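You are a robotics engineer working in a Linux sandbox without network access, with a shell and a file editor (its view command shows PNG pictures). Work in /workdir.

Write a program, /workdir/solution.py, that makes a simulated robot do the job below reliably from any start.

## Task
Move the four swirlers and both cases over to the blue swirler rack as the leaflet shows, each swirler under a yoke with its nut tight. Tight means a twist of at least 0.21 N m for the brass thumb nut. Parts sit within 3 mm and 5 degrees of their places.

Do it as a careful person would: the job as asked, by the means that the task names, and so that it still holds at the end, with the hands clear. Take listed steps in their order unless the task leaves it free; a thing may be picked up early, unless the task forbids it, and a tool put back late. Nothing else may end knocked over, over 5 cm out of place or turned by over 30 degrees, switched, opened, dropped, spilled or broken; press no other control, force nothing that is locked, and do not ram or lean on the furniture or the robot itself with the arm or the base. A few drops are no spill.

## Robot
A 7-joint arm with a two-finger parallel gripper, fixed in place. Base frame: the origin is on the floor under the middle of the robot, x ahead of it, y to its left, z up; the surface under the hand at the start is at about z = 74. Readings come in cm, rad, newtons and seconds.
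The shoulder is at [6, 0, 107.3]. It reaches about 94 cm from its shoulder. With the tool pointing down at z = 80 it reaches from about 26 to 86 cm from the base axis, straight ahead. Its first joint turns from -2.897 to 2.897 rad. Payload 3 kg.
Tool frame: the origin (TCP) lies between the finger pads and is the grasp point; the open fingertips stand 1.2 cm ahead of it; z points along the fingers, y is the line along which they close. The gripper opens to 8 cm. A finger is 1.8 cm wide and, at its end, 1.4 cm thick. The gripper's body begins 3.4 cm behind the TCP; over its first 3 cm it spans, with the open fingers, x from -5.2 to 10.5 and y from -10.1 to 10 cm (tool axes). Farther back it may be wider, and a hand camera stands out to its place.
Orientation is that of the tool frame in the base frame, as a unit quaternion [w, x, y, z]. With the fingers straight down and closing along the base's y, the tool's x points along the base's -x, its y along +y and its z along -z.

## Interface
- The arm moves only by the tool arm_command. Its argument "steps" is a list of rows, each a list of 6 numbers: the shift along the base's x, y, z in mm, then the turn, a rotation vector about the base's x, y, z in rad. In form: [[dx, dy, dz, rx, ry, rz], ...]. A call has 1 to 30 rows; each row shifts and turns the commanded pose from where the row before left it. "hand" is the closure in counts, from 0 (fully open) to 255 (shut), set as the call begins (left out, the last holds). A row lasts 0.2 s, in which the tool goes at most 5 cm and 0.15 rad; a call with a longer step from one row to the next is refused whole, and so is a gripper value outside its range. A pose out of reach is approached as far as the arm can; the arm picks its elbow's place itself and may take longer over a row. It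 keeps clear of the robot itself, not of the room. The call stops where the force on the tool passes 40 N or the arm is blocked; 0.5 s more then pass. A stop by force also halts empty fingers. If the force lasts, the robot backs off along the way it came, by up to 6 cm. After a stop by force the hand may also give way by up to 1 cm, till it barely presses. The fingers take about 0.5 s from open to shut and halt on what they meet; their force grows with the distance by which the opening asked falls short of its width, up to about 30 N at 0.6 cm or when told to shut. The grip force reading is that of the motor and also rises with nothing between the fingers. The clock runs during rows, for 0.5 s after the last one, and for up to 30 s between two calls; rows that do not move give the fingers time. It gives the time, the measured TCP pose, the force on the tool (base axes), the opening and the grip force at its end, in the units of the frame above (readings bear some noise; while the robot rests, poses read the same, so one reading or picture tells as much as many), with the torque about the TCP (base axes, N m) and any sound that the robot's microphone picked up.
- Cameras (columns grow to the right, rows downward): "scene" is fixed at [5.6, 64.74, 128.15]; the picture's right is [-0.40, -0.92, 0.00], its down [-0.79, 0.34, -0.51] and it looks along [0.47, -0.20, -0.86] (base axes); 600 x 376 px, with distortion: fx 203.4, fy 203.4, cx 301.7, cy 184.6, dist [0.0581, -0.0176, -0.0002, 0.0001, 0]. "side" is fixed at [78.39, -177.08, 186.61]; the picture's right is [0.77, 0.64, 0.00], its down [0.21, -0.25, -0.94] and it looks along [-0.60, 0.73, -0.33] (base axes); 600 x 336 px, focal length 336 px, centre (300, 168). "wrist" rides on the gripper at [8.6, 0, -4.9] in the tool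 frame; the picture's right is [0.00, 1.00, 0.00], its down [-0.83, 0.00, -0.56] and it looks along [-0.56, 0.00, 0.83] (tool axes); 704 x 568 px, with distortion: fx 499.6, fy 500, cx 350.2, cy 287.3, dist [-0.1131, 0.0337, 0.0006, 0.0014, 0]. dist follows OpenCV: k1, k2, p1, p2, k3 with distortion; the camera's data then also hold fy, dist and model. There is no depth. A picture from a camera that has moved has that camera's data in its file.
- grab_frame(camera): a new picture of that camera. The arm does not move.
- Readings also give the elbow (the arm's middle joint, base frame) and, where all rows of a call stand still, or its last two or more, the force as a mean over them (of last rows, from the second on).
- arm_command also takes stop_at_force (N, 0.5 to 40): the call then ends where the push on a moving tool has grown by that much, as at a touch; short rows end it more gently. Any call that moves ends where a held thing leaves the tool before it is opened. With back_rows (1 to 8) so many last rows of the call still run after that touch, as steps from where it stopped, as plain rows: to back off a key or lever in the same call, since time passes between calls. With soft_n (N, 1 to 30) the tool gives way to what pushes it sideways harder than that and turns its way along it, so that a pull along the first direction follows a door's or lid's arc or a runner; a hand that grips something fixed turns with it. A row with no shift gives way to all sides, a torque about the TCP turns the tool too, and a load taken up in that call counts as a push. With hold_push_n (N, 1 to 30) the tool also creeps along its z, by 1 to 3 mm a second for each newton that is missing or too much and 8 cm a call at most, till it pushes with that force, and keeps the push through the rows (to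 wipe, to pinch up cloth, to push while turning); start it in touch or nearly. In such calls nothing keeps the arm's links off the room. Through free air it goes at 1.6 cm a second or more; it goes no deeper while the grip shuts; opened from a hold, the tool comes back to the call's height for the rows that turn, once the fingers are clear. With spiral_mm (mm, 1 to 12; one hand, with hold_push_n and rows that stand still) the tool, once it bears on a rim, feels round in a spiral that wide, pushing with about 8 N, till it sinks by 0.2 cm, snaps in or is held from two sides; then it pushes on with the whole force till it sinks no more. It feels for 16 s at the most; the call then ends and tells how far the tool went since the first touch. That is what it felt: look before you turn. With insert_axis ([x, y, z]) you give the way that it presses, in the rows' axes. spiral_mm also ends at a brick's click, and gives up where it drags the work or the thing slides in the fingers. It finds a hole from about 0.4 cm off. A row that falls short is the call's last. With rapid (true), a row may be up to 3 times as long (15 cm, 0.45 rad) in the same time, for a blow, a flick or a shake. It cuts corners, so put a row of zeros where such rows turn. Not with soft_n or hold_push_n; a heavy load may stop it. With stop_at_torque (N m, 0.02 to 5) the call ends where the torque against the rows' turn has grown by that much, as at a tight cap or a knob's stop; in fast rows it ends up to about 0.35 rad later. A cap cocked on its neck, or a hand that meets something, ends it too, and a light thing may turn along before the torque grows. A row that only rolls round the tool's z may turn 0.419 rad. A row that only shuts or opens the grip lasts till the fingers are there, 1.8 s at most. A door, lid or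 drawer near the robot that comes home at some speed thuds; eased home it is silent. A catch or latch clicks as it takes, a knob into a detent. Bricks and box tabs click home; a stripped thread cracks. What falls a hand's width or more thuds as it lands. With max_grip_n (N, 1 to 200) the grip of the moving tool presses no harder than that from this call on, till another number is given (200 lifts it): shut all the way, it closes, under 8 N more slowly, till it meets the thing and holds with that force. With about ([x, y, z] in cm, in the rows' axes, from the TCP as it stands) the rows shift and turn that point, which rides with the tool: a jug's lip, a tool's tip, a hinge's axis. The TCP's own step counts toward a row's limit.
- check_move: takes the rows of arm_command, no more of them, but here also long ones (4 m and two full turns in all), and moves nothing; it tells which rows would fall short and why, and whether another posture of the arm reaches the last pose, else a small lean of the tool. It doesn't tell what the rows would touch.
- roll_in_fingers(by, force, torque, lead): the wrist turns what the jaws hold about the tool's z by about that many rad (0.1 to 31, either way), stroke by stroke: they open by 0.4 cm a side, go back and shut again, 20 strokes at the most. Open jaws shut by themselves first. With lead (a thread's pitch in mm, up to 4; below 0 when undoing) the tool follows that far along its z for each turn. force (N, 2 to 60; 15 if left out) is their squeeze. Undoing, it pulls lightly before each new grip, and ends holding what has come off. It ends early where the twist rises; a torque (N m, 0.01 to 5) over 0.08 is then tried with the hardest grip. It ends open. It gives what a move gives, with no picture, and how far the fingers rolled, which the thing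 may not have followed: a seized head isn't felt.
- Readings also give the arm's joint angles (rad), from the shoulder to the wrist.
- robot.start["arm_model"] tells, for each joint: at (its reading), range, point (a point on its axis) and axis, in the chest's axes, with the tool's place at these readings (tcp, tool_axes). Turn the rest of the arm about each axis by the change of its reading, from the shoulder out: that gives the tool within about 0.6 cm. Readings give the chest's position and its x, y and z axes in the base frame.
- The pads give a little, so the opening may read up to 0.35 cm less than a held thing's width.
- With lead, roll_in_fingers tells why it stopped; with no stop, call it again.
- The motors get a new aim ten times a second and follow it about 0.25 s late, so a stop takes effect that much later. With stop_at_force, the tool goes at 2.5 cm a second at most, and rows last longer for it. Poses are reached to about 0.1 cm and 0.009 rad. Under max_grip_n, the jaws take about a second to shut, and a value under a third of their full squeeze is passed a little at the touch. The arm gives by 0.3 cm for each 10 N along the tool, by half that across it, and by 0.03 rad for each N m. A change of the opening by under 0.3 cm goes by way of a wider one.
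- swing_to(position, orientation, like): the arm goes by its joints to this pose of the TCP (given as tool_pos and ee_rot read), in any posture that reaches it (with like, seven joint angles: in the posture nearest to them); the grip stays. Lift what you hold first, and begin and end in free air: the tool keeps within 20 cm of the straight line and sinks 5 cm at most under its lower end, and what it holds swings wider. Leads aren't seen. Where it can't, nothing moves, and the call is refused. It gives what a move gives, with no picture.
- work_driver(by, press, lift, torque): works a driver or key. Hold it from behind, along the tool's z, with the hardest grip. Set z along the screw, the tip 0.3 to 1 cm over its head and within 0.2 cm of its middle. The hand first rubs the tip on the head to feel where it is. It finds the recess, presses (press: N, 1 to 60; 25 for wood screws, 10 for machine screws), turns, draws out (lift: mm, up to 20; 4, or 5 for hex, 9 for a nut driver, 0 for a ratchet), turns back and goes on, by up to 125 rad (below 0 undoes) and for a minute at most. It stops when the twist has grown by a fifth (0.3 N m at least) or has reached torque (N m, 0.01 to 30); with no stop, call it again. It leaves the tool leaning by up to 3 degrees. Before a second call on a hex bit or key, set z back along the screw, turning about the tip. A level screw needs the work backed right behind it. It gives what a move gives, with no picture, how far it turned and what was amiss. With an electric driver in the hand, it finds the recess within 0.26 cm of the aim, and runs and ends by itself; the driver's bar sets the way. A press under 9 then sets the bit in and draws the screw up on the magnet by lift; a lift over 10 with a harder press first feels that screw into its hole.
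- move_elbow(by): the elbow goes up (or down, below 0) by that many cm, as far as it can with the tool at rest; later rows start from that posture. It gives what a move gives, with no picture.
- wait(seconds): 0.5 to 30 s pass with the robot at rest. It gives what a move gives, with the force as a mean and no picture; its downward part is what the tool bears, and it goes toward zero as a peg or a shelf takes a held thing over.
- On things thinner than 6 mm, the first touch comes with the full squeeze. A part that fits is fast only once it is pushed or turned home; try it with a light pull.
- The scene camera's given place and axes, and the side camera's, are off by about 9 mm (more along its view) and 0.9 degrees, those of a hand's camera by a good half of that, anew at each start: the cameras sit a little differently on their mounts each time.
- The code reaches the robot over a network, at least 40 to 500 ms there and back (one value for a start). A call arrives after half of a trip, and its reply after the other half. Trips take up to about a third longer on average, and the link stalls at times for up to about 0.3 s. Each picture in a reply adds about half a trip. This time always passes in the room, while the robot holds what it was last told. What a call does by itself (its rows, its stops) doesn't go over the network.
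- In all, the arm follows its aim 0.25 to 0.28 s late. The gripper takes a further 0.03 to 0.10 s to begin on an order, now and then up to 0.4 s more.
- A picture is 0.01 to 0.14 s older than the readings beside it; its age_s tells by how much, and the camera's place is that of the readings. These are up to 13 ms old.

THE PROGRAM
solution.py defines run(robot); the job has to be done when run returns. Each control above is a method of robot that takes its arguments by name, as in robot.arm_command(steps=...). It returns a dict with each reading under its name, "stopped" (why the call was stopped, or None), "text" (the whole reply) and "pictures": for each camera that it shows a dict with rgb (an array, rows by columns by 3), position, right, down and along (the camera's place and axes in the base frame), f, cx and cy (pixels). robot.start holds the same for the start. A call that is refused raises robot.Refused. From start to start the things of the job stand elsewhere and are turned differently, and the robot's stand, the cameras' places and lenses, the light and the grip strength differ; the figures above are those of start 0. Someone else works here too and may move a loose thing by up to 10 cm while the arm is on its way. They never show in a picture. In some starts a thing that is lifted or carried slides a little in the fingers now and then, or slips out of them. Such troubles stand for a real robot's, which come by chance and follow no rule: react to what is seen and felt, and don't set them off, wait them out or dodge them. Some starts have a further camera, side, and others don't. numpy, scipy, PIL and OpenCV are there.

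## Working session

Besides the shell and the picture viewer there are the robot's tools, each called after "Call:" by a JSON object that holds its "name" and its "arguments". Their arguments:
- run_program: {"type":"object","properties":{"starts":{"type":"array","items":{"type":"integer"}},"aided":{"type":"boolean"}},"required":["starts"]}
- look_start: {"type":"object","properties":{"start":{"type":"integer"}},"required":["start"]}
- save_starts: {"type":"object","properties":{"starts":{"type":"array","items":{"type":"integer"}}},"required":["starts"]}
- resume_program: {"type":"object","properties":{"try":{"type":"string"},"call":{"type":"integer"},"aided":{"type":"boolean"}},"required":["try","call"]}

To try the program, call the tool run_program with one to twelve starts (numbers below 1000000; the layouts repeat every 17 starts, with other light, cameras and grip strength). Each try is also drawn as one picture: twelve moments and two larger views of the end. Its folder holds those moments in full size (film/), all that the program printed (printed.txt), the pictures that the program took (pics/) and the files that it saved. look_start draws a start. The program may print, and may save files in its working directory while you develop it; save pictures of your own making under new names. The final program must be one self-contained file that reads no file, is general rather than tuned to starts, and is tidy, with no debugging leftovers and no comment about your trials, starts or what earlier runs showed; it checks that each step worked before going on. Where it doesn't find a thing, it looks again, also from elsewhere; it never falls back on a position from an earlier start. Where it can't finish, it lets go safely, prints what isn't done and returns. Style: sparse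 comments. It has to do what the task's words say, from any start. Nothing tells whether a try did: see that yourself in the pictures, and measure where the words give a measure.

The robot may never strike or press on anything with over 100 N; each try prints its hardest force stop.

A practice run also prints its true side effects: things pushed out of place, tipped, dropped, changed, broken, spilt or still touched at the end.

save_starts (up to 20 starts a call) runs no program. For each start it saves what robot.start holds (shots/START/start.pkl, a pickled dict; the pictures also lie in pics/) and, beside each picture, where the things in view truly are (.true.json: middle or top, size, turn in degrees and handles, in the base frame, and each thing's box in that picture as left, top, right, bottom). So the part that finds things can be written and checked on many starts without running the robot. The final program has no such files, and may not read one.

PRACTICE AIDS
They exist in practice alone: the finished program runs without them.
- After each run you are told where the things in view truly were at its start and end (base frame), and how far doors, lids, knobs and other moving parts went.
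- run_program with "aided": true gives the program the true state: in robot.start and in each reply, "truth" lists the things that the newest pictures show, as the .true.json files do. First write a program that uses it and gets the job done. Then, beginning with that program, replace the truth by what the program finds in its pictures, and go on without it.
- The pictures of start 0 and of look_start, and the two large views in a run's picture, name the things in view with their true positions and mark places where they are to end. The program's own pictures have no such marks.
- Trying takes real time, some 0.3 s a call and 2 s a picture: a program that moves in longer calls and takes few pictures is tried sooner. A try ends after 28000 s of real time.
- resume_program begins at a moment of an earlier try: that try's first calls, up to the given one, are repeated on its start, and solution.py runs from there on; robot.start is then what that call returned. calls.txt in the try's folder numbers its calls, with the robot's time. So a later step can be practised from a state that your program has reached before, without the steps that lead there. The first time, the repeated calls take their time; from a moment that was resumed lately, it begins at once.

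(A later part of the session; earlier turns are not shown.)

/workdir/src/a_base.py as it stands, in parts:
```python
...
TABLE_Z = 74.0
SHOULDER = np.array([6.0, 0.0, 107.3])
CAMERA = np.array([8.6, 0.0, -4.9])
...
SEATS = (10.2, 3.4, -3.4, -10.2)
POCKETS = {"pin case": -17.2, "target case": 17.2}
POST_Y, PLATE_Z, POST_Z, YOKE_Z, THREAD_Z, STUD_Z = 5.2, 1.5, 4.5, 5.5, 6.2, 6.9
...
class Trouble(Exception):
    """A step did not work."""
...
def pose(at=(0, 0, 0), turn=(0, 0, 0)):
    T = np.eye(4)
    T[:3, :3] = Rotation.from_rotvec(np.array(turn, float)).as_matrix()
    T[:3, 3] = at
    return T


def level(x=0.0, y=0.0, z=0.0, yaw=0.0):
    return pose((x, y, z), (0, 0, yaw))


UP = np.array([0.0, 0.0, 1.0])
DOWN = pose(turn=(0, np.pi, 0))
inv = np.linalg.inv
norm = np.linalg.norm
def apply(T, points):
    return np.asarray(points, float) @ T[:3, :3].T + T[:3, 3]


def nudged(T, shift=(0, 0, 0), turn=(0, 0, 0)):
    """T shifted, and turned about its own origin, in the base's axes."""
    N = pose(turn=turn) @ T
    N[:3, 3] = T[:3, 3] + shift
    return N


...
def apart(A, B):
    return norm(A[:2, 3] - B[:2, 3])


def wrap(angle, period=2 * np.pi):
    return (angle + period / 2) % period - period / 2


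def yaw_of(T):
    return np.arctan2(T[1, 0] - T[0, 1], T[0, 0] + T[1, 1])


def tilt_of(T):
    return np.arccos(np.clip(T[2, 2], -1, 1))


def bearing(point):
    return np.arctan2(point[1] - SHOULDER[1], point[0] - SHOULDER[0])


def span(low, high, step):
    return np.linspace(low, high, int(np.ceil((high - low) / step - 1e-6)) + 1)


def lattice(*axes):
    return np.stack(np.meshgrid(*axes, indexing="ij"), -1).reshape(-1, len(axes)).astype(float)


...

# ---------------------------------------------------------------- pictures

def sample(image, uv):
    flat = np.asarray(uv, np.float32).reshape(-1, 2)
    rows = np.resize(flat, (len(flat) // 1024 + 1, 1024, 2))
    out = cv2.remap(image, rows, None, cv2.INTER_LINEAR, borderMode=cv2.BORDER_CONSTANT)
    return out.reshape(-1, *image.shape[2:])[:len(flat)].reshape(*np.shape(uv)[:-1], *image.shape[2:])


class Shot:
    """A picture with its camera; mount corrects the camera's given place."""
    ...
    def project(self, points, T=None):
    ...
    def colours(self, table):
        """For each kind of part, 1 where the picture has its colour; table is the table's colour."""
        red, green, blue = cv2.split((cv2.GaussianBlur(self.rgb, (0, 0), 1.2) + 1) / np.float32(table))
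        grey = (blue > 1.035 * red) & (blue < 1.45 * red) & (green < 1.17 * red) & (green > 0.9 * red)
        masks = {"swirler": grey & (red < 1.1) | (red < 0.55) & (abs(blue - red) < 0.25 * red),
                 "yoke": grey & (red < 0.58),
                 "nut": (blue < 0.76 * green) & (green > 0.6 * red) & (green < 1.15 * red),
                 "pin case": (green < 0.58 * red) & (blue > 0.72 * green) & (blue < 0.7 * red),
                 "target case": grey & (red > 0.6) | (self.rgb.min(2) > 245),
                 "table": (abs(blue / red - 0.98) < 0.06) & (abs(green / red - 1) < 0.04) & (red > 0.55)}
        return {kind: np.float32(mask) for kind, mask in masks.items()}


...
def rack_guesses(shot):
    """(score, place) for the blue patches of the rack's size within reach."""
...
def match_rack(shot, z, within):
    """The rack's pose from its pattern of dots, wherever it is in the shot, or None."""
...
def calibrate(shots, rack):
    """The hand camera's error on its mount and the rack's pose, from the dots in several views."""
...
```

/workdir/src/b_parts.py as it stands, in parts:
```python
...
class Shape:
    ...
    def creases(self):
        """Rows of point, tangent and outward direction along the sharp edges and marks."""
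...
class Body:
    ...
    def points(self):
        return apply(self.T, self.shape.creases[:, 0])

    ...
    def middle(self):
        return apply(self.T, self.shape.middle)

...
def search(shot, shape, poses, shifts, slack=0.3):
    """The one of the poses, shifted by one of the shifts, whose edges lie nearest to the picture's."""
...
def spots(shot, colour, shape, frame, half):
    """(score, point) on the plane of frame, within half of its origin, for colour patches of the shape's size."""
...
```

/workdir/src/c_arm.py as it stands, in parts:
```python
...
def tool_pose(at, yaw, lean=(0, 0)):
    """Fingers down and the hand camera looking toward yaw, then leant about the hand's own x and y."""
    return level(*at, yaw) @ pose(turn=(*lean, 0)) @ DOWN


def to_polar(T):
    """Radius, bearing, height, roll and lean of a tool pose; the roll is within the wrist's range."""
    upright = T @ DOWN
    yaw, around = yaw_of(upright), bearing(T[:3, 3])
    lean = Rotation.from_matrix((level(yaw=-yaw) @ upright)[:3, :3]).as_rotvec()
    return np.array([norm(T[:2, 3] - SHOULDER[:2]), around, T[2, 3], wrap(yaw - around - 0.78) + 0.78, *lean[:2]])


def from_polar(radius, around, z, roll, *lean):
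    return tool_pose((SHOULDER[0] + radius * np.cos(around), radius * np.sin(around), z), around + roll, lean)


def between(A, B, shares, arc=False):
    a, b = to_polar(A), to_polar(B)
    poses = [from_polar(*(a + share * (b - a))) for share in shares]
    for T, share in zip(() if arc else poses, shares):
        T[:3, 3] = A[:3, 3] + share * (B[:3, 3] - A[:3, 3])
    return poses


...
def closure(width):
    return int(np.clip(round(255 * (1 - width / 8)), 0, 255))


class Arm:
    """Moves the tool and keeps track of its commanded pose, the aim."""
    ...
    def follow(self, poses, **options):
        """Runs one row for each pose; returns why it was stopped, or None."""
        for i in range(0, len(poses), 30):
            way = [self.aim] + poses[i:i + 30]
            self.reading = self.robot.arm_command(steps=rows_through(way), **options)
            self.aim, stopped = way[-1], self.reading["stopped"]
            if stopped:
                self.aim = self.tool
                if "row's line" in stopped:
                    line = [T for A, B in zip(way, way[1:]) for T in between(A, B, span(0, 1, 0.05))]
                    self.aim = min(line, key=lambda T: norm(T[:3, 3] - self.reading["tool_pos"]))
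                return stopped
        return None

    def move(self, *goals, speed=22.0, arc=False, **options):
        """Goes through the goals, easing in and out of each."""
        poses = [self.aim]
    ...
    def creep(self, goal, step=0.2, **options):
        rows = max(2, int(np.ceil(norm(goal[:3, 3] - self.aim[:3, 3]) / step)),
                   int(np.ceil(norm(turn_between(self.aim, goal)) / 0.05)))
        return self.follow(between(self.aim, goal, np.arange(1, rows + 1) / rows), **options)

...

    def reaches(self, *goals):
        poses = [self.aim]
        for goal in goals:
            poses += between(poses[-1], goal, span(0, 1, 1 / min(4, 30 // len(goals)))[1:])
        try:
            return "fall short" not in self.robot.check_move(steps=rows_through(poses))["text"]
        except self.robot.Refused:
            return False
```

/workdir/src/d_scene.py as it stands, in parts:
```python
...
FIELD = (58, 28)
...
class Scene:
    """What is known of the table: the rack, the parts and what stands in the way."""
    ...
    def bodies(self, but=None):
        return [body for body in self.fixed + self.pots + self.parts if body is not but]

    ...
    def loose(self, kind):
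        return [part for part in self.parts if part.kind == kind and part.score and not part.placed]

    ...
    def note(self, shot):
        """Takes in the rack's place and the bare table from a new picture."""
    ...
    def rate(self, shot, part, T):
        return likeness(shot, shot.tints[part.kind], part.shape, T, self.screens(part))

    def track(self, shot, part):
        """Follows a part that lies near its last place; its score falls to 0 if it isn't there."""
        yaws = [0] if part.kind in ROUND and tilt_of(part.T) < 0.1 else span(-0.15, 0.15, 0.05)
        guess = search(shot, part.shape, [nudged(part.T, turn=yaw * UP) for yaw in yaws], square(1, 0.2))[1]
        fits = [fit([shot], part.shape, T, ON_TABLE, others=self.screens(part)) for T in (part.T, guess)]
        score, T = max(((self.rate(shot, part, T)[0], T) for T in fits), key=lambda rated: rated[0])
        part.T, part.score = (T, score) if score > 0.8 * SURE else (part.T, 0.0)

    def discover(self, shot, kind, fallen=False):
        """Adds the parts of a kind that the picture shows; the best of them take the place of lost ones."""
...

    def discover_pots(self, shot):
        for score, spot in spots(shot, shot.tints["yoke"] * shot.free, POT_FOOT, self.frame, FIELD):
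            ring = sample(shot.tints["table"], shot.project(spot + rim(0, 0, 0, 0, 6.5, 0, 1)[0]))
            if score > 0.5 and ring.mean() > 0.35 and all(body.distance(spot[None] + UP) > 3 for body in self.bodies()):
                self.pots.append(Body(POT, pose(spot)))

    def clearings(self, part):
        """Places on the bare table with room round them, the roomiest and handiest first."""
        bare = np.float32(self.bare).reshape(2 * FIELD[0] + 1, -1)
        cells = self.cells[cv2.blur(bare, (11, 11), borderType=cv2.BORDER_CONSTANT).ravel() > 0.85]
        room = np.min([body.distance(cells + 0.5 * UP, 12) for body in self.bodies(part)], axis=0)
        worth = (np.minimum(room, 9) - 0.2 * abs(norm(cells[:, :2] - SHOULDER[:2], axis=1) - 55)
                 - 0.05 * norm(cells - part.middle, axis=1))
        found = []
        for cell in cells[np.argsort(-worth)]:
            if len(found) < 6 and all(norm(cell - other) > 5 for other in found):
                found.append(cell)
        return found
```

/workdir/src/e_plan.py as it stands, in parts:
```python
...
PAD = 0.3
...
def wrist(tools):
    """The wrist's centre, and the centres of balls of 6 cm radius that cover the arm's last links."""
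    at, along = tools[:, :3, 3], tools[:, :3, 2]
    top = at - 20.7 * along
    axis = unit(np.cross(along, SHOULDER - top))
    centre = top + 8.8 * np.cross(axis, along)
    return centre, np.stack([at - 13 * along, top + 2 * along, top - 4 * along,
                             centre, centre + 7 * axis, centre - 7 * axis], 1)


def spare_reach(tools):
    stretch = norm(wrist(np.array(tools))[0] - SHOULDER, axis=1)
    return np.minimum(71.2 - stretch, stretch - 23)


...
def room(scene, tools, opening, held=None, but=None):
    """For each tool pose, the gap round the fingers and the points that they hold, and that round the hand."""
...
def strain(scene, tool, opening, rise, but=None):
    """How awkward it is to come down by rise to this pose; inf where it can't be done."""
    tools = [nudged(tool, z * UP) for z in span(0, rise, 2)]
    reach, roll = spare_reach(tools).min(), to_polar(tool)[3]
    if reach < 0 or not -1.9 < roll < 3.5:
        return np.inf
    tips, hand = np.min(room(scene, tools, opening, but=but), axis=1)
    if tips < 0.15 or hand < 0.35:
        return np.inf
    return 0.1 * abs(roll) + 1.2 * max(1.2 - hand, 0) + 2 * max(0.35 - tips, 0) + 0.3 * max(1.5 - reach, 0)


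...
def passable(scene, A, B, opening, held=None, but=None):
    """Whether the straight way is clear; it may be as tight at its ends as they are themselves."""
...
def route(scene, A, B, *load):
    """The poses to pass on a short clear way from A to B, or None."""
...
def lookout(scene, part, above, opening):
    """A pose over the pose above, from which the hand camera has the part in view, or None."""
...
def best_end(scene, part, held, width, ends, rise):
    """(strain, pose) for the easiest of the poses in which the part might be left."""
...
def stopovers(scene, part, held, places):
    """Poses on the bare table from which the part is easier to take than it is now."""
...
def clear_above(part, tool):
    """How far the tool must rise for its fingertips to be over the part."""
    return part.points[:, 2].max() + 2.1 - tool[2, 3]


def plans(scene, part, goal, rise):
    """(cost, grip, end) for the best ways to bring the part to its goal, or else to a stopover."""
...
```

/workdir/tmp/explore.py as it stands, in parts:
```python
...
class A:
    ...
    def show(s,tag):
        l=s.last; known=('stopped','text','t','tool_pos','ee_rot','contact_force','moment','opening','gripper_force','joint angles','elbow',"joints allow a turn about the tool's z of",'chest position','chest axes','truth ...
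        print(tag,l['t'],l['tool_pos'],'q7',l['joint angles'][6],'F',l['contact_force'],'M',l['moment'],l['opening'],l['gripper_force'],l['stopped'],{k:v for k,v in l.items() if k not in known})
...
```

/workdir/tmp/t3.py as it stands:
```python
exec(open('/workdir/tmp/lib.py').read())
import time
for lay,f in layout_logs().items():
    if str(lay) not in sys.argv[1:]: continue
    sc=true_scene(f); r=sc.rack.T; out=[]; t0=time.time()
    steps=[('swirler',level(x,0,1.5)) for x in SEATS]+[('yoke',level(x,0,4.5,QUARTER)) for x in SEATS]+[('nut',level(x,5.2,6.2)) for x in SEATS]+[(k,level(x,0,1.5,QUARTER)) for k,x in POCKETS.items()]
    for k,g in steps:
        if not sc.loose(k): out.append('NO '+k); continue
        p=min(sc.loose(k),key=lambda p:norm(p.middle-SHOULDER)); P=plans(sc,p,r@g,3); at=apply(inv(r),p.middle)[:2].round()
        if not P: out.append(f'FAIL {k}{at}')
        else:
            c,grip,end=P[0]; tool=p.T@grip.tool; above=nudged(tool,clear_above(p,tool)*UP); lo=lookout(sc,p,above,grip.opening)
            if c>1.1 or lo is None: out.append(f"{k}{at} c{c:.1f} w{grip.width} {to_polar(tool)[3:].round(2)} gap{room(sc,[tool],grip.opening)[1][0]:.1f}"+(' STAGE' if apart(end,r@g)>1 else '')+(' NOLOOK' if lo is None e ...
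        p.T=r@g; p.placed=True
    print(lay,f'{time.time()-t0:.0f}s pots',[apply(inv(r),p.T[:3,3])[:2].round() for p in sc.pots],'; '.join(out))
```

```bash
cd /workdir && python3 - <<'E'
s=open('src/e_plan.py').read()
s=s.replace('''np.stack([at - 13 * along, top + 2 * along, top - 4 * along,
                             centre, centre + 7 * axis, centre - 7 * axis], 1)''','''np.stack([at - 13 * along, top + 2 * along, top - 4 * along, centre, centre + 7 * axis], 1)''')
s=s.replace("stretch - 23)","stretch - 22)")
s=s.replace("1.2 * max(1.2 - hand, 0)","2.5 * max(1.4 - hand, 0) ** 2")
s+='''

def presses(scene, part):
    """(cost, pose) for putting one tip of the open fingers on top of a part, the easiest first."""
    top, found = np.array([*part.middle[:2], part.points[:, 2].max()]), []
    if part.kind == "yoke":
        top += min((1.9 * side * part.T[:3, 0] for side in (-1, 1)), key=lambda way: way @ (top - SHOULDER))
    for yaw, lean, tip, side in lattice(np.arange(24) * np.pi / 12, span(-0.7, 0.7, 0.1), (-1, 1), (0, 0.08)):
        edge = level(-np.clip(6 * lean, -0.9, 0.9), 4.7 * tip, 1.2)
        tool = level(*top, yaw) @ pose(turn=(side * tip, 0, 0)) @ pose(turn=(0, lean, 0)) @ DOWN @ inv(edge)
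        found.append((1.5 * abs(lean) + 5 * side + strain(scene, tool, 8, 1.5, part), tool))
    return sorted((press for press in found if press[0] < np.inf), key=lambda press: press[0])


def way_out(scene, part, tool):
    """The shift over the table that gives a pressed part the most room, or None."""
    def worth(shift):
        there = (part.middle + shift)[None]
        return (min(scene.fixed[2].distance(there, 20)[0], 12) - 0.25 * norm(there - SHOULDER)
                + min(3, *(body.distance(part.points + shift, 3).min() for body in scene.bodies(part))))

    shifts = [shift for length in (4, 7) for shift in rim(0, 0, 0, 0, length, 0, 2)[0]
              if scene.bare[norm(scene.cells - part.middle - shift, axis=1).argmin()]]
    return next((shift for shift in sorted(shifts, key=worth, reverse=True)
                 if passable(scene, tool, nudged(tool, shift), 8, apply(inv(tool), part.points), part)), None)
'''
open('src/e_plan.py','w').write(s)
s=open('src/d_scene.py').read()
a=s.index('    def discover_pots'); b=s.index('    def clearings')
s=s[:a]+'''    def discover_pots(self, shot):
        for score, spot in spots(shot, shot.tints["pot"] * shot.free, POT_FOOT, self.frame, FIELD):
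            around = sample(shot.tints["table"], shot.project(spot + rim(0, 0, 0, 0, 6.5, 0, 1)[0])).mean()
            if score > 0.6 and around > 0.45 and all(body.distance(spot[None] + UP) > 3 for body in self.bodies()):
                self.pots.append(Body(POT, pose(spot)))

'''+s[b:]
open('src/d_scene.py','w').write(s)
s=open('src/a_base.py').read()
s=s.replace('''                 "table": (abs(blue / red - 0.98) < 0.06) & (abs(green / red - 1) < 0.04) & (red > 0.55)}''','''                 "pot": (red < 0.45) & (abs(blue - red) < 0.25 * red),
                 "table": (abs(blue / red - 0.94) < 0.1) & (abs(green / red - 0.98) < 0.05) & (red > 0.5)}''')
open('src/a_base.py','w').write(s)
E
cat > src/f_job.py <<'E'


# ---------------------------------------------------------------- the job

# How far each part travels from first meeting its seat until it is home.
DEPTHS = {"swirler": 1.0, "yoke": 3.2, "nut": STUD_Z - THREAD_Z, "pin case": 1.0, "target case": 1.0}
# How freely a held part may have shifted and turned, in the tool's axes.
CLOSING = np.array([0.15, 0.08, 0.02, 0.01, 0.015, 0.08])
STEADY = np.array([0.01, 0.01, 0.01, 0.003, 0.005, 0.01])
SLIDING = np.array([0.3, 0.05, 0.3, 0.02, 0.1, 0.1])
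# Views of the rack: x of the point looked at, yaw, lean, distance. Views of the table: x, y, lean.
RACK_VIEWS = ((6, 0, -0.25, 21), (4, 0.8, 0, 22), (-2, 0.5, 0.45, 24), (2, -0.3, 0.45, 24), (-4, -0.8, 0.1, 22),
              (-6, 0, -0.25, 21))
TABLE_VIEWS = ((-35, 3, 0), (-33, -9, 0.3), (0, -10, 0.3), (29, -9, 0.3), (33, 3, 0))
TIGHT, TWIST = 0.21, 0.32


def facing(point, yaw, lean, distance):
    """The tool pose from which the hand camera looks at a point."""
    T = tool_pose((0, 0, 0), yaw, (0, lean))
    return nudged(T, point - apply(T, CAMERA + distance * np.array([-0.5, 0, 0.866])))


class Job:
    def __init__(self, robot):
        self.robot, self.arm = robot, Arm(robot)
        self.mount, self.scene = np.eye(4), None
        self.part = self.held = None

    @property
    def ahead(self):
        return yaw_of(self.scene.rack.T) + QUARTER

    def look(self):
        picture = self.robot.grab_frame(camera="wrist")["pictures"]["wrist"]
        shot = Shot(picture, self.mount, self.arm.tool, self.arm.opening)
        if self.scene:
            self.scene.note(shot)
        return shot

    def check(self, stopped):
        """Raises Trouble if a move was cut short or the held part is gone."""
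        if self.part and self.arm.opening < 0.6:
            part, self.part = self.part, None
            part.T, part.score = self.arm.tool @ self.held, 0.0
            part.T[2, 3] -= part.points[:, 2].min() - self.scene.z
            raise Trouble(f"the {part.kind} slipped out of the fingers")
        if stopped:
            raise Trouble(stopped)

    def way_to(self, goal, opening=None):
        load = (apply(self.held, self.part.shape.creases[::2, 0]), self.part) if self.part else ()
        return route(self.scene, self.arm.aim, goal, opening or self.arm.opening, *load)

    def go(self, goal, opening=None):
        way = self.way_to(goal, opening)
        if way is None:
            raise Trouble("there is no clear way for the arm")
        self.check(self.arm.move(*way, speed=16 if self.part else 22, **({"hand": closure(opening)} if opening else {})))

    def visit(self, views):
        """Pictures from those of the views that can be reached."""
        for view in views:
            while spare_reach([view])[0] < 0.5 and to_polar(view)[0] > 50:
                view = from_polar(*to_polar(view) - np.eye(6)[0])
            clear = spare_reach([view])[0] > 0 and np.min(room(self.scene, [view], 8)) > 1.5
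            if clear and self.way_to(view, 8):
                self.go(view, 8)
                yield self.look()

    # ------------------------------------------------------------ finding things

    def find_rack(self):
        guesses = [guess for picture in self.robot.start["pictures"].values() for guess in rack_guesses(Shot(picture))]
        stands = [(np.clip(norm(place[:2] - SHOULDER[:2]) - 7, 32, 52), bearing(place))
                  for _, place in sorted(guesses, key=lambda guess: -guess[0])[:2]]
        for radius, around in stands + [(38, around) for around in (0, 0.4, 0.8, 1.2, 1.6, -0.4, -0.8, -1.2, -1.6)]:
            self.check(self.arm.move(from_polar(radius, around, TABLE_Z + 28, 0, 0, 0), arc=True, hand=0))
            shots = [self.look()]
            rack = match_rack(shots[0], TABLE_Z, 0.6)
            if rack is not None:
                break
        else:
            raise Trouble("the rack was not found")
        for x, yaw, lean, distance in RACK_VIEWS:
            self.check(self.arm.move(facing(apply(rack, (x, 0, 2.75)), yaw_of(rack) + QUARTER + yaw, lean, distance)))
            shots.append(self.look())
        self.mount, rack = calibrate(shots, rack)
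        self.scene = Scene(rack, shots)

    def table_views(self, yaw=0.0):
        return [tool_pose(apply(self.scene.frame, (x + 15 * yaw, y - 2, 29)), self.ahead + yaw, (0, lean))
                for x, y, lean in TABLE_VIEWS]

    def survey(self):
        shots = list(self.visit(self.table_views()))
        for shot, kind in itertools.product(shots, COUNTS):
            self.scene.discover(shot, kind)
        for shot in shots:
            self.scene.discover_pots(shot)

    def seek(self, kind):
        """Looks for missing parts of a kind: where they last were, then all over the table."""
        def missing():
            return COUNTS[kind] - sum(part.kind == kind and part.score > 0 for part in self.scene.parts)

        lost = [part.middle for part in self.scene.parts if part.kind == kind and not part.score]
        views = [facing(at, bearing(at) + yaw, 0.25, 30) for at in lost for yaw in (0, 0.8, -0.8)]
        views += self.table_views() + self.table_views(0.5)[::-1] + self.table_views(-0.5)
        for shot in self.visit(views) if missing() else ():
            self.scene.discover(shot, kind, fallen=True)
            dev("seek", kind, missing())
            if not missing():
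                break

    def spot(self, part):
        """Looks at a part; tells whether it still lies where it did."""
        before, shot = part.points, self.look()
        self.scene.track(shot, part)
        moved = norm(part.points - before, axis=1).max()
        dev("spot", part.score, moved, part=part)
        if part.score and moved < 0.6:
            return True
        return False

    # ------------------------------------------------------------ handling parts

    def approach(self, part, tool, opening):
        """Brings the fingers to just over a part; tool is their goal in the part's frame."""
        def above():
            return nudged(part.T @ tool, clear_above(part, part.T @ tool) * UP)

        view = lookout(self.scene, part, above(), opening)
        if view is not None:
            self.go(view, opening)
            if not self.spot(part):
                raise Trouble(f"the {part.kind} is not where it was")
        self.go(above(), opening)
        if not self.spot(part):
            raise Trouble(f"the {part.kind} is not where it was")

    def take(self, part, grip):
        self.approach(part, grip.tool, grip.opening)
        above = self.arm.aim
        stopped = self.arm.creep(part.T @ grip.tool, 0.3, stop_at_force=6)
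        if not stopped:
            self.arm.grip(0)
        dev("closed", self.arm.opening, self.arm.reading["gripper_force"], self.arm.reading["contact_force"])
        if stopped or abs(self.arm.opening - grip.width + 0.1) > 0.35:
            self.arm.grip(grip.opening)
            self.arm.move(above)
            raise Trouble(f"the fingers missed the {part.kind}")
        self.part, self.held, self.width = part, grip.held, grip.width
        self.held = nudged(grip.held, apply(inv(self.arm.tool), self.arm.aim[:3, 3]) * [1, 0, 1])
        self.gauge(CLOSING)
        self.check(self.arm.move(above, speed=8))

    def gauge(self, spread):
        """Measures how the held part sits in the fingers; returns how far it has moved in them."""
        shot, part, tool = self.look(), self.part, self.arm.tool
        pads, screens = tool @ level(z=PAD), self.scene.screens(part)
        part.T = tool @ self.held
        before = part.points
        turned = [pads @ pose(turn=(0, pitch, 0)) @ inv(pads) @ part.T for pitch in span(-0.5, 0.5, 0.05)]
        shifts = lattice(span(-1.2, 1.2, 0.15), [0], span(-0.6, 1.5, 0.15)) @ tool[:3, :3].T
        slid = search(shot, part.shape, turned, shifts, 0.2)[1]
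        fits = [fit([shot], part.shape, T, free, pads, screens) for T, free in ((part.T, spread), (slid, SLIDING))]
        scores = [self.scene.rate(shot, part, T)[0] for T in fits]
        part.T = fits[int(scores[1] > max(scores[0] + 0.1, 0.35))]
        self.held = inv(tool) @ part.T
        dev("gauge", scores, norm(part.points - before, axis=1).max(), (fits[1] - fits[0])[:3, 3], part=part)
        return norm(part.points - before, axis=1).max()

    def put(self, base, place, depth):
        """Lowers the held part to its place in the frame of the body base, and lets go of it."""
        def over(height):
            return nudged(base.T @ place @ inv(self.held), height * UP)

        def height():
            return self.arm.tool[2, 3] - over(0)[2, 3]

        self.go(over(depth + 0.9))
        for attempt in range(4):
            for _ in range(3):
                if self.gauge(STEADY) < 0.3:
                    break
                self.check(self.arm.move(over(depth + 0.9), speed=6))
            self.check(self.arm.creep(over(depth + 0.3), 0.12))
            self.arm.creep(over(-0.35), 0.15, stop_at_force=5)
            self.check(None)
            dev("lowered", height(), (self.arm.tool - over(0))[:2, 3], self.arm.reading["contact_force"])
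            if height() > 0.25 and depth:
                self.arm.feel()
                dev("felt", height(), (self.arm.tool - over(0))[:2, 3], self.arm.reading["contact_force"], self.arm.reading["stopped"])
                self.check(None)
            if height() < 0.25:
                return self.release()
            self.check(self.arm.move(over(depth + 0.9), speed=6))
        raise Trouble(f"the {self.part.kind} would not go home")

    def release(self):
        part, self.part = self.part, None
        part.T = self.arm.tool @ self.held
        self.arm.creep(self.arm.tool)
        self.arm.grip(self.width + 0.8)
        self.check(self.arm.creep(nudged(self.arm.aim, clear_above(part, self.arm.aim) * UP), 0.5))

    def draw_out(self, part):
        """Slides a part out of a corner under one fingertip."""
        for _, tool in presses(self.scene, part)[:20]:
            shift = way_out(self.scene, part, tool)
            if shift is not None and self.arm.reaches(tool):
                break
        else:
            raise Trouble(f"the {part.kind} is out of the hand's reach")
        dev("draw", _, to_polar(tool), shift)
        tool = inv(part.T) @ tool
        self.approach(part, tool, 8)
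        if self.arm.creep(nudged(part.T @ tool, -0.5 * UP), 0.1, stop_at_force=3):
            dev("pressed", (self.arm.tool - part.T @ tool)[:3, 3], self.arm.reading["contact_force"])
            self.arm.creep(nudged(self.arm.aim, shift), 0.3, hold_push_n=5)
            dev("drawn", self.arm.reading["contact_force"], self.arm.reading["stopped"])
            part.T = nudged(part.T, shift)
        self.check(self.arm.creep(nudged(self.arm.aim, 1.5 * UP), 0.4))
        part.score = 0.0

    def choose(self, goals):
        """The next part to move, with the way to do it, or None if it has to be drawn out first."""
        best = (np.inf, None, None, None)
        parts = [part for kind in goals for part in self.scene.loose(kind)]
        for part in sorted(parts, key=lambda part: norm(part.middle - SHOULDER)):
            if best[1] is None:
                best = (np.inf, part, None, None)
            for cost, grip, end in plans(self.scene, part, self.scene.rack.T @ goals[part.kind], 3)[:8]:
                if cost < best[0] and self.arm.reaches(part.T @ grip.tool, end @ inv(grip.held)):
                    best = (cost, part, grip, end)
            if best[0] < 1:
                break
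        if best[1] is None:
            raise Trouble(f"no further {' or '.join(goals)} was found")
        dev("plan", best[0], best[2] and to_polar(best[1].T @ best[2].tool), best[2] and best[2].width, part=best[1])
        return best[1:]

    def confirm(self, part, place):
        """Looks whether a part is in its place on the rack."""
        at = apply(self.scene.rack.T @ place, part.shape.middle)
        for shot in self.visit(facing(at, self.ahead + yaw, 0, 17) for yaw in (0, 0.5, -0.5)):
            home = self.scene.rack.T @ place
            part.T = fit([shot], part.shape, home, 0.2 * ON_TABLE, others=self.scene.screens(part), reach=0.2)
            part.score = self.scene.rate(shot, part, part.T)[0]
            dev("confirm", part.score, apart(part.T, home), part=part)
            if part.score > 0.4 and apart(part.T, home) < 0.3:
                part.placed = True
                return
        part.score = 0.0
        raise Trouble(f"the {part.kind} is not seen in its place")

    def bring(self, goals):
        """Brings one part to the place on the rack that goals gives for its kind."""
        trouble = None
        for _ in range(10):
            try:
                for kind in goals:
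                    self.seek(kind)
                part, grip, end = self.choose(goals)
                if grip is None:
                    self.draw_out(part)
                    continue
                place = inv(self.scene.rack.T) @ end
                self.take(part, grip)
                if apart(place, goals[part.kind]) > 0.1:
                    self.put(Body(None, end), np.eye(4), 0)
                    continue
                self.put(self.scene.rack, place, DEPTHS[part.kind])
                self.confirm(part, goals[part.kind])
                return part
            except Trouble as error:
                trouble = error
                dev("TROUBLE", str(error))
                self.put_aside()
        raise trouble or Trouble("a part could not be got hold of")

    def put_aside(self):
        """Sets down what the fingers hold on a free spot of the table."""
        for ends in stopovers(self.scene, self.part, self.held, self.scene.clearings(self.part)) if self.part else ():
            cost, end = best_end(self.scene, self.part, self.held, self.width, ends, 4)
            if cost < np.inf:
                return self.put(Body(None, end), np.eye(4), 0)

    def tighten(self, nut, x):
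        """Runs a nut down its stud, stroke by stroke, and twists it tight."""
        def at(swing, z=7.0):
            return tool_pose(apply(self.scene.rack.T, (x, POST_Y, z)), self.ahead + swing)

        arm = self.arm
        swing = next((s for s in (1.2, 1.0, 0.8) if room(self.scene, [at(s), at(-s)], 3.6)[1].min() > 1), 0.6)
        self.go(at(swing, 10), 3.8)
        rest = arm.reading["moment"][2]
        self.check(arm.creep(at(swing), 0.35, stop_at_force=6))
        for stroke in range(int(30 / swing)):
            turn = between(at(swing), at(-swing), span(0, 1, 0.2 / swing))
            stopped = arm.follow(turn, hand=255, stop_at_torque=0.12)
            dev("stroke", stroke, arm.opening, arm.reading["moment"][2], arm.reading["contact_force"], stopped and stopped[:50])
            if abs(arm.opening - 2.7) > 0.35:
                raise Trouble("the nut is not between the fingers")
            if stopped:
                arm.grip(3.6)
                arm.move(at(0.5))
                arm.grip(0)
                stopped = arm.creep(at(-0.5), stop_at_torque=TWIST)
                twist = arm.reading["moment"][2] - rest
                dev("twist", twist, to_polar(arm.tool)[3] - to_polar(at(0.5))[3], stopped and stopped[:50])
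                if stopped or twist > TIGHT + 0.04:
                    break
            arm.follow([arm.aim] + between(arm.aim, at(swing), span(0, 1, 0.2 / swing)[1:]), hand=closure(3.6))
        else:
            raise Trouble("a nut did not come tight")
        arm.grip(3.8)
        nut.T = self.scene.rack.T @ level(x, POST_Y, YOKE_Z)
        self.check(arm.creep(nudged(arm.aim, 3 * UP), 0.6))


def run(robot):
    job = Job(robot)
    job.find_rack()
    job.survey()
    for x in SEATS:
        job.bring({"swirler": level(x, 0, PLATE_Z)})
    for x in SEATS:
        job.bring({"yoke": level(x, 0, POST_Z, QUARTER)})
    for x in SEATS:
        job.tighten(job.bring({"nut": level(x, POST_Y, THREAD_Z)}), x)
    pockets = {kind: level(x, 0, PLATE_Z, QUARTER) for kind, x in POCKETS.items()}
    while pockets:
        del pockets[job.bring(pockets).kind]
    list(job.visit([facing(job.scene.rack.middle, job.ahead, 0, 35)]))
E
python3 - <<'E'
s=open('/workdir/src/c_arm.py').read()
s=s.replace('''    def reaches(self''','''    def feel(self):
        """Presses down and feels round for a hole."""
        self.follow([self.aim] * 3, hold_push_n=6, spiral_mm=4, insert_axis=[0, 0, -1])
        self.aim = self.tool

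    def reaches(self''')
s=s.replace('''                return stopped
        return None
''','''                return stopped
            if "hold_push_n" in options:
                self.aim = self.tool
        return None
''')
open('/workdir/src/c_arm.py','w').write(s)
E
cat > tmp/dev.py <<'E'


# ---- development harness
import pickle, traceback, time
class _Dev: pics=[]; events=[]; calls=[]; truth=None; t=0; job=None; lines=[]
_KIND={'small swirler':'swirler','neck yoke':'yoke','brass thumb nut':'nut','pin case':'pin case','target case':'target case'}
def _fmt(a):
    if isinstance(a,(float,np.floating)): return f'{a:.2f}'
    if isinstance(a,(list,tuple,np.ndarray)): return '['+' '.join(_fmt(x) for x in a)+']'
    return str(a)
def dev(*args,part=None):
    line=f'{_Dev.t:.0f}s c{len(_Dev.calls)} p{len(_Dev.pics)-1} '+' '.join(_fmt(a) for a in args)
    if part is not None:
        line+=f' | {part.kind} {_fmt(apply(inv(_Dev.job.scene.rack.T),part.middle))} tilt {np.degrees(tilt_of(part.T)):.0f}'
        tr=[t for t in _Dev.truth or () if _KIND.get(t['name'])==part.kind and 'centre' in t]
        if tr and args[0]!='plan':
            t=min(tr,key=lambda t:norm(t['centre']-part.middle)); line+=f" err {_fmt(part.middle-t['centre'])} truetilt {t.get('tilt')}"
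            if part.kind not in ROUND: line+=f" dyaw {np.degrees(wrap(yaw_of(part.T)-np.radians(t['yaw']+90),np.pi)):.1f}"
        _Dev.events.append((args[0],len(_Dev.pics)-1,part.kind,part.T.copy()))
    _Dev.lines.append(line)
class _Robot:
    def __init__(s,r): s.r=r; s.start=r.start; s.Refused=r.Refused
    def __getattr__(s,n):
        def call(**k):
            out=getattr(s.r,n)(**k); j=_Dev.job
            _Dev.calls.append((n,k,{a:b for a,b in out.items() if a not in('pictures','truth')})); _Dev.t=out.get('t',_Dev.t)
            if n=='grab_frame':
                _Dev.truth=out.get('truth'); p=dict(out['pictures'][k['camera']]); p['png']=cv2.imencode('.png',p.pop('rgb'))[1]
                _Dev.pics.append(dict(pic=p,truth=_Dev.truth,tool=j.arm.tool,opening=j.arm.opening,mount=j.mount,rack=j.scene and j.scene.rack.T,call=len(_Dev.calls),
                    state=j.scene and dict(table=j.scene.table,frame=j.scene.frame,leaflet=j.scene.leaflet.T,bare=np.packbits(j.scene.bare),pots=[b.T for b in j.scene.pots],aim=j.arm.aim,held=j.held,parts=[(b.kind,b.T.copy(),b.score,b.placed,b is j.part) for b in j.scene.parts])))
            elif n!='check_move':
                extra=[l for l in out['text'].splitlines() if 'sound' in l.lower() or 'heard' in l.lower()]
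                st=out.get('stopped')
                if st and 'as much as was asked' not in st and 'amount asked' not in st: extra.append(st)
                if extra: dev('NOTE',*extra)
            return out
        return call
_run,_init=run,Job.__init__
def _hook(s,r): _init(s,r); _Dev.job=s
Job.__init__=_hook
def run(robot):
    try: _run(_Robot(robot))
    except Exception: dev('CRASH',traceback.format_exc()); print(traceback.format_exc()[-300:])
    finally:
        open('dev.txt','w').write('\n'.join(_Dev.lines)+'\n')
        pickle.dump(dict(pics=_Dev.pics,events=_Dev.events,calls=_Dev.calls),open('dev.pkl','wb'))
E
cat > build.sh <<'E'
#!/bin/bash
cd /workdir
if [ "$1" = final ]; then cat src/[a-z]_*.py | grep -v '^ *dev(' > solution.py; else cat src/[a-z]_*.py $1 tmp/dev.py > solution.py; fi
python3 -m py_compile solution.py && wc -l solution.py
E
chmod +x build.sh; ./build.sh; echo 'def dev(*a,**k): pass' >> tmp/lib.py
python3 - <<'E'
s=open('/workdir/tmp/t3.py').read()
s=s.replace("if not P: out.append(f'FAIL {k}{at}')","""if not P or P[0][0]>2.5:
            Q=presses(sc,p); out.append(f'DRAG {k}{at} {Q[0][0]:.1f} {to_polar(Q[0][1])[3:]} {way_out(sc,p,Q[0][1])@r[:3,:3]}' if Q else 'NO PRESS')
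        if not P: pass""").replace("c>1.1","c>1.5")
open('/workdir/tmp/t3.py','w').write(s)
E
export OMP_NUM_THREADS=1 OPENBLAS_NUM_THREADS=1; python3 tmp/t3.py 0 1 2 3 4 5 6 7 > tmp/o1 2>&1 & python3 tmp/t3.py 8 9 10 11 12 13 14 15 16 >tmp/o2 2>&1; wait; cat tmp/o1 tmp/o2; df -h /workdir | tail -1
```

```text
1389 solution.py
0 10s pots [] DRAG nut[29. 26.] 2.4 [ 2.906 -0.085  0.599] [ 4.196 -5.603  0.   ]
1 10s pots [] yoke[  8. -11.] c2.3 w3.8 [-1.45  0.07 -0.  ] gap0.6
2 7s pots [array([-52.,  22.])] yoke[ -8. -10.] c1.6 w2 [-1.81 -0.   -0.3 ] gap1.2; target case[30. 18.] c1.6 w4.4 [ 2.44 -0.    0.1 ] gap1.6
3 12s pots [array([-52.,  22.])] DRAG nut[28. 23.] 0.3 [-0.289 -0.    -0.2  ] [ 6.56  -2.442  0.   ]; nut[28. 23.] c2.9 w2.8 [-0.12  0.14 -0.2 ] gap0.5
4 15s pots [] DRAG pin case[25. 15.] 0.3 [-1.054 -0.     0.1  ] [ 4.2 -5.6  0. ]; pin case[25. 15.] c5.6 w7 [-1.11  0.15  0.7 ] gap0.4
5 11s pots [array([-52.,  22.])] yoke[ -3. -12.] c1.9 w1.26 [ 1.21 -0.07 -0.  ] gap0.8; nut[27. 21.] c2.3 w2.8 [-0.13  0.14 -0.  ] gap0.6
6 11s pots [array([-52.,  22.])] DRAG yoke[  4. -11.] 0.0 [ 0.204 -0.    -0.   ] [-1.486 -6.841  0.   ]; yoke[  4. -11.] c3.4 w1.26 [-1.52  0.14 -0.1 ] gap0.5
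7 7s pots [array([-52.,  22.])] DRAG nut[28. 18.] 3.1 [ 2.408 -0.081  0.299] [ 6.559 -2.444  0.   ]
8 10s pots [array([-52.,  22.])] swirler[-31.  16.] c1.9 w2.6 [ 2.3 -0.   0.9] gap1.1; yoke[  4. -13.] c2.3 w3.8 [-0.91 -0.   -0.4 ] gap0.9
9 9s pots [array([-52.,  22.])] yoke[  7. -14.] c2.3 w3.8 [ 1.46 -0.07  0.1 ] gap0.6
10 13s pots [array([-52.,  22.])] DRAG nut[27. 24.] 0.7 [-0.133  0.    -0.4  ] [ 5.602 -4.198  0.   ]
11 15s pots [array([-52.,  22.])] yoke[  6. -13.] c2.3 w3.8 [ 1.22 -0.07 -0.1 ] gap0.6; DRAG nut[24. 25.] 1.5 [-0.151  0.082 -0.399] [ 4.2 -5.6  0. ]
12 12s pots [array([-52.,  22.])] DRAG swirler[-28.  22.] 0.3 [ 0.259  0.    -0.2  ] [-4.953 -4.947  0.   ]; swirler[-28.  22.] c3.6 w2.6 [ 1.92 -0.    0.9 ] gap0.6; yoke[ -7. -11.] c2.2 w3.8 [ 1.11 -0.07 -0.  ] gap0.6
13 17s pots [] DRAG nut[25. 13.] 0.6 [ 1.502  0.    -0.3  ] [ 4.    -0.004  0.   ]; nut[25. 13.] c2.7 w2.8 [ 1.85  0.07 -0.5 ] gap0.7
14 7s pots [] yoke[  7. -15.] c1.0 w3.8 [-0.93  0.   -0.  ] gap1.1 NOLOOK; target case[26. 17.] c1.8 w7 [ 1.83  0.   -0.4 ] gap1.8
15 11s pots [array([-52.,  22.])] 
16 9s pots [array([-52.,  22.])] yoke[ -6. -13.] c1.6 w3.8 [ 1.12 -0.    0.2 ] gap0.7
/dev/vda        252G  2.3G   79G   3% /
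```

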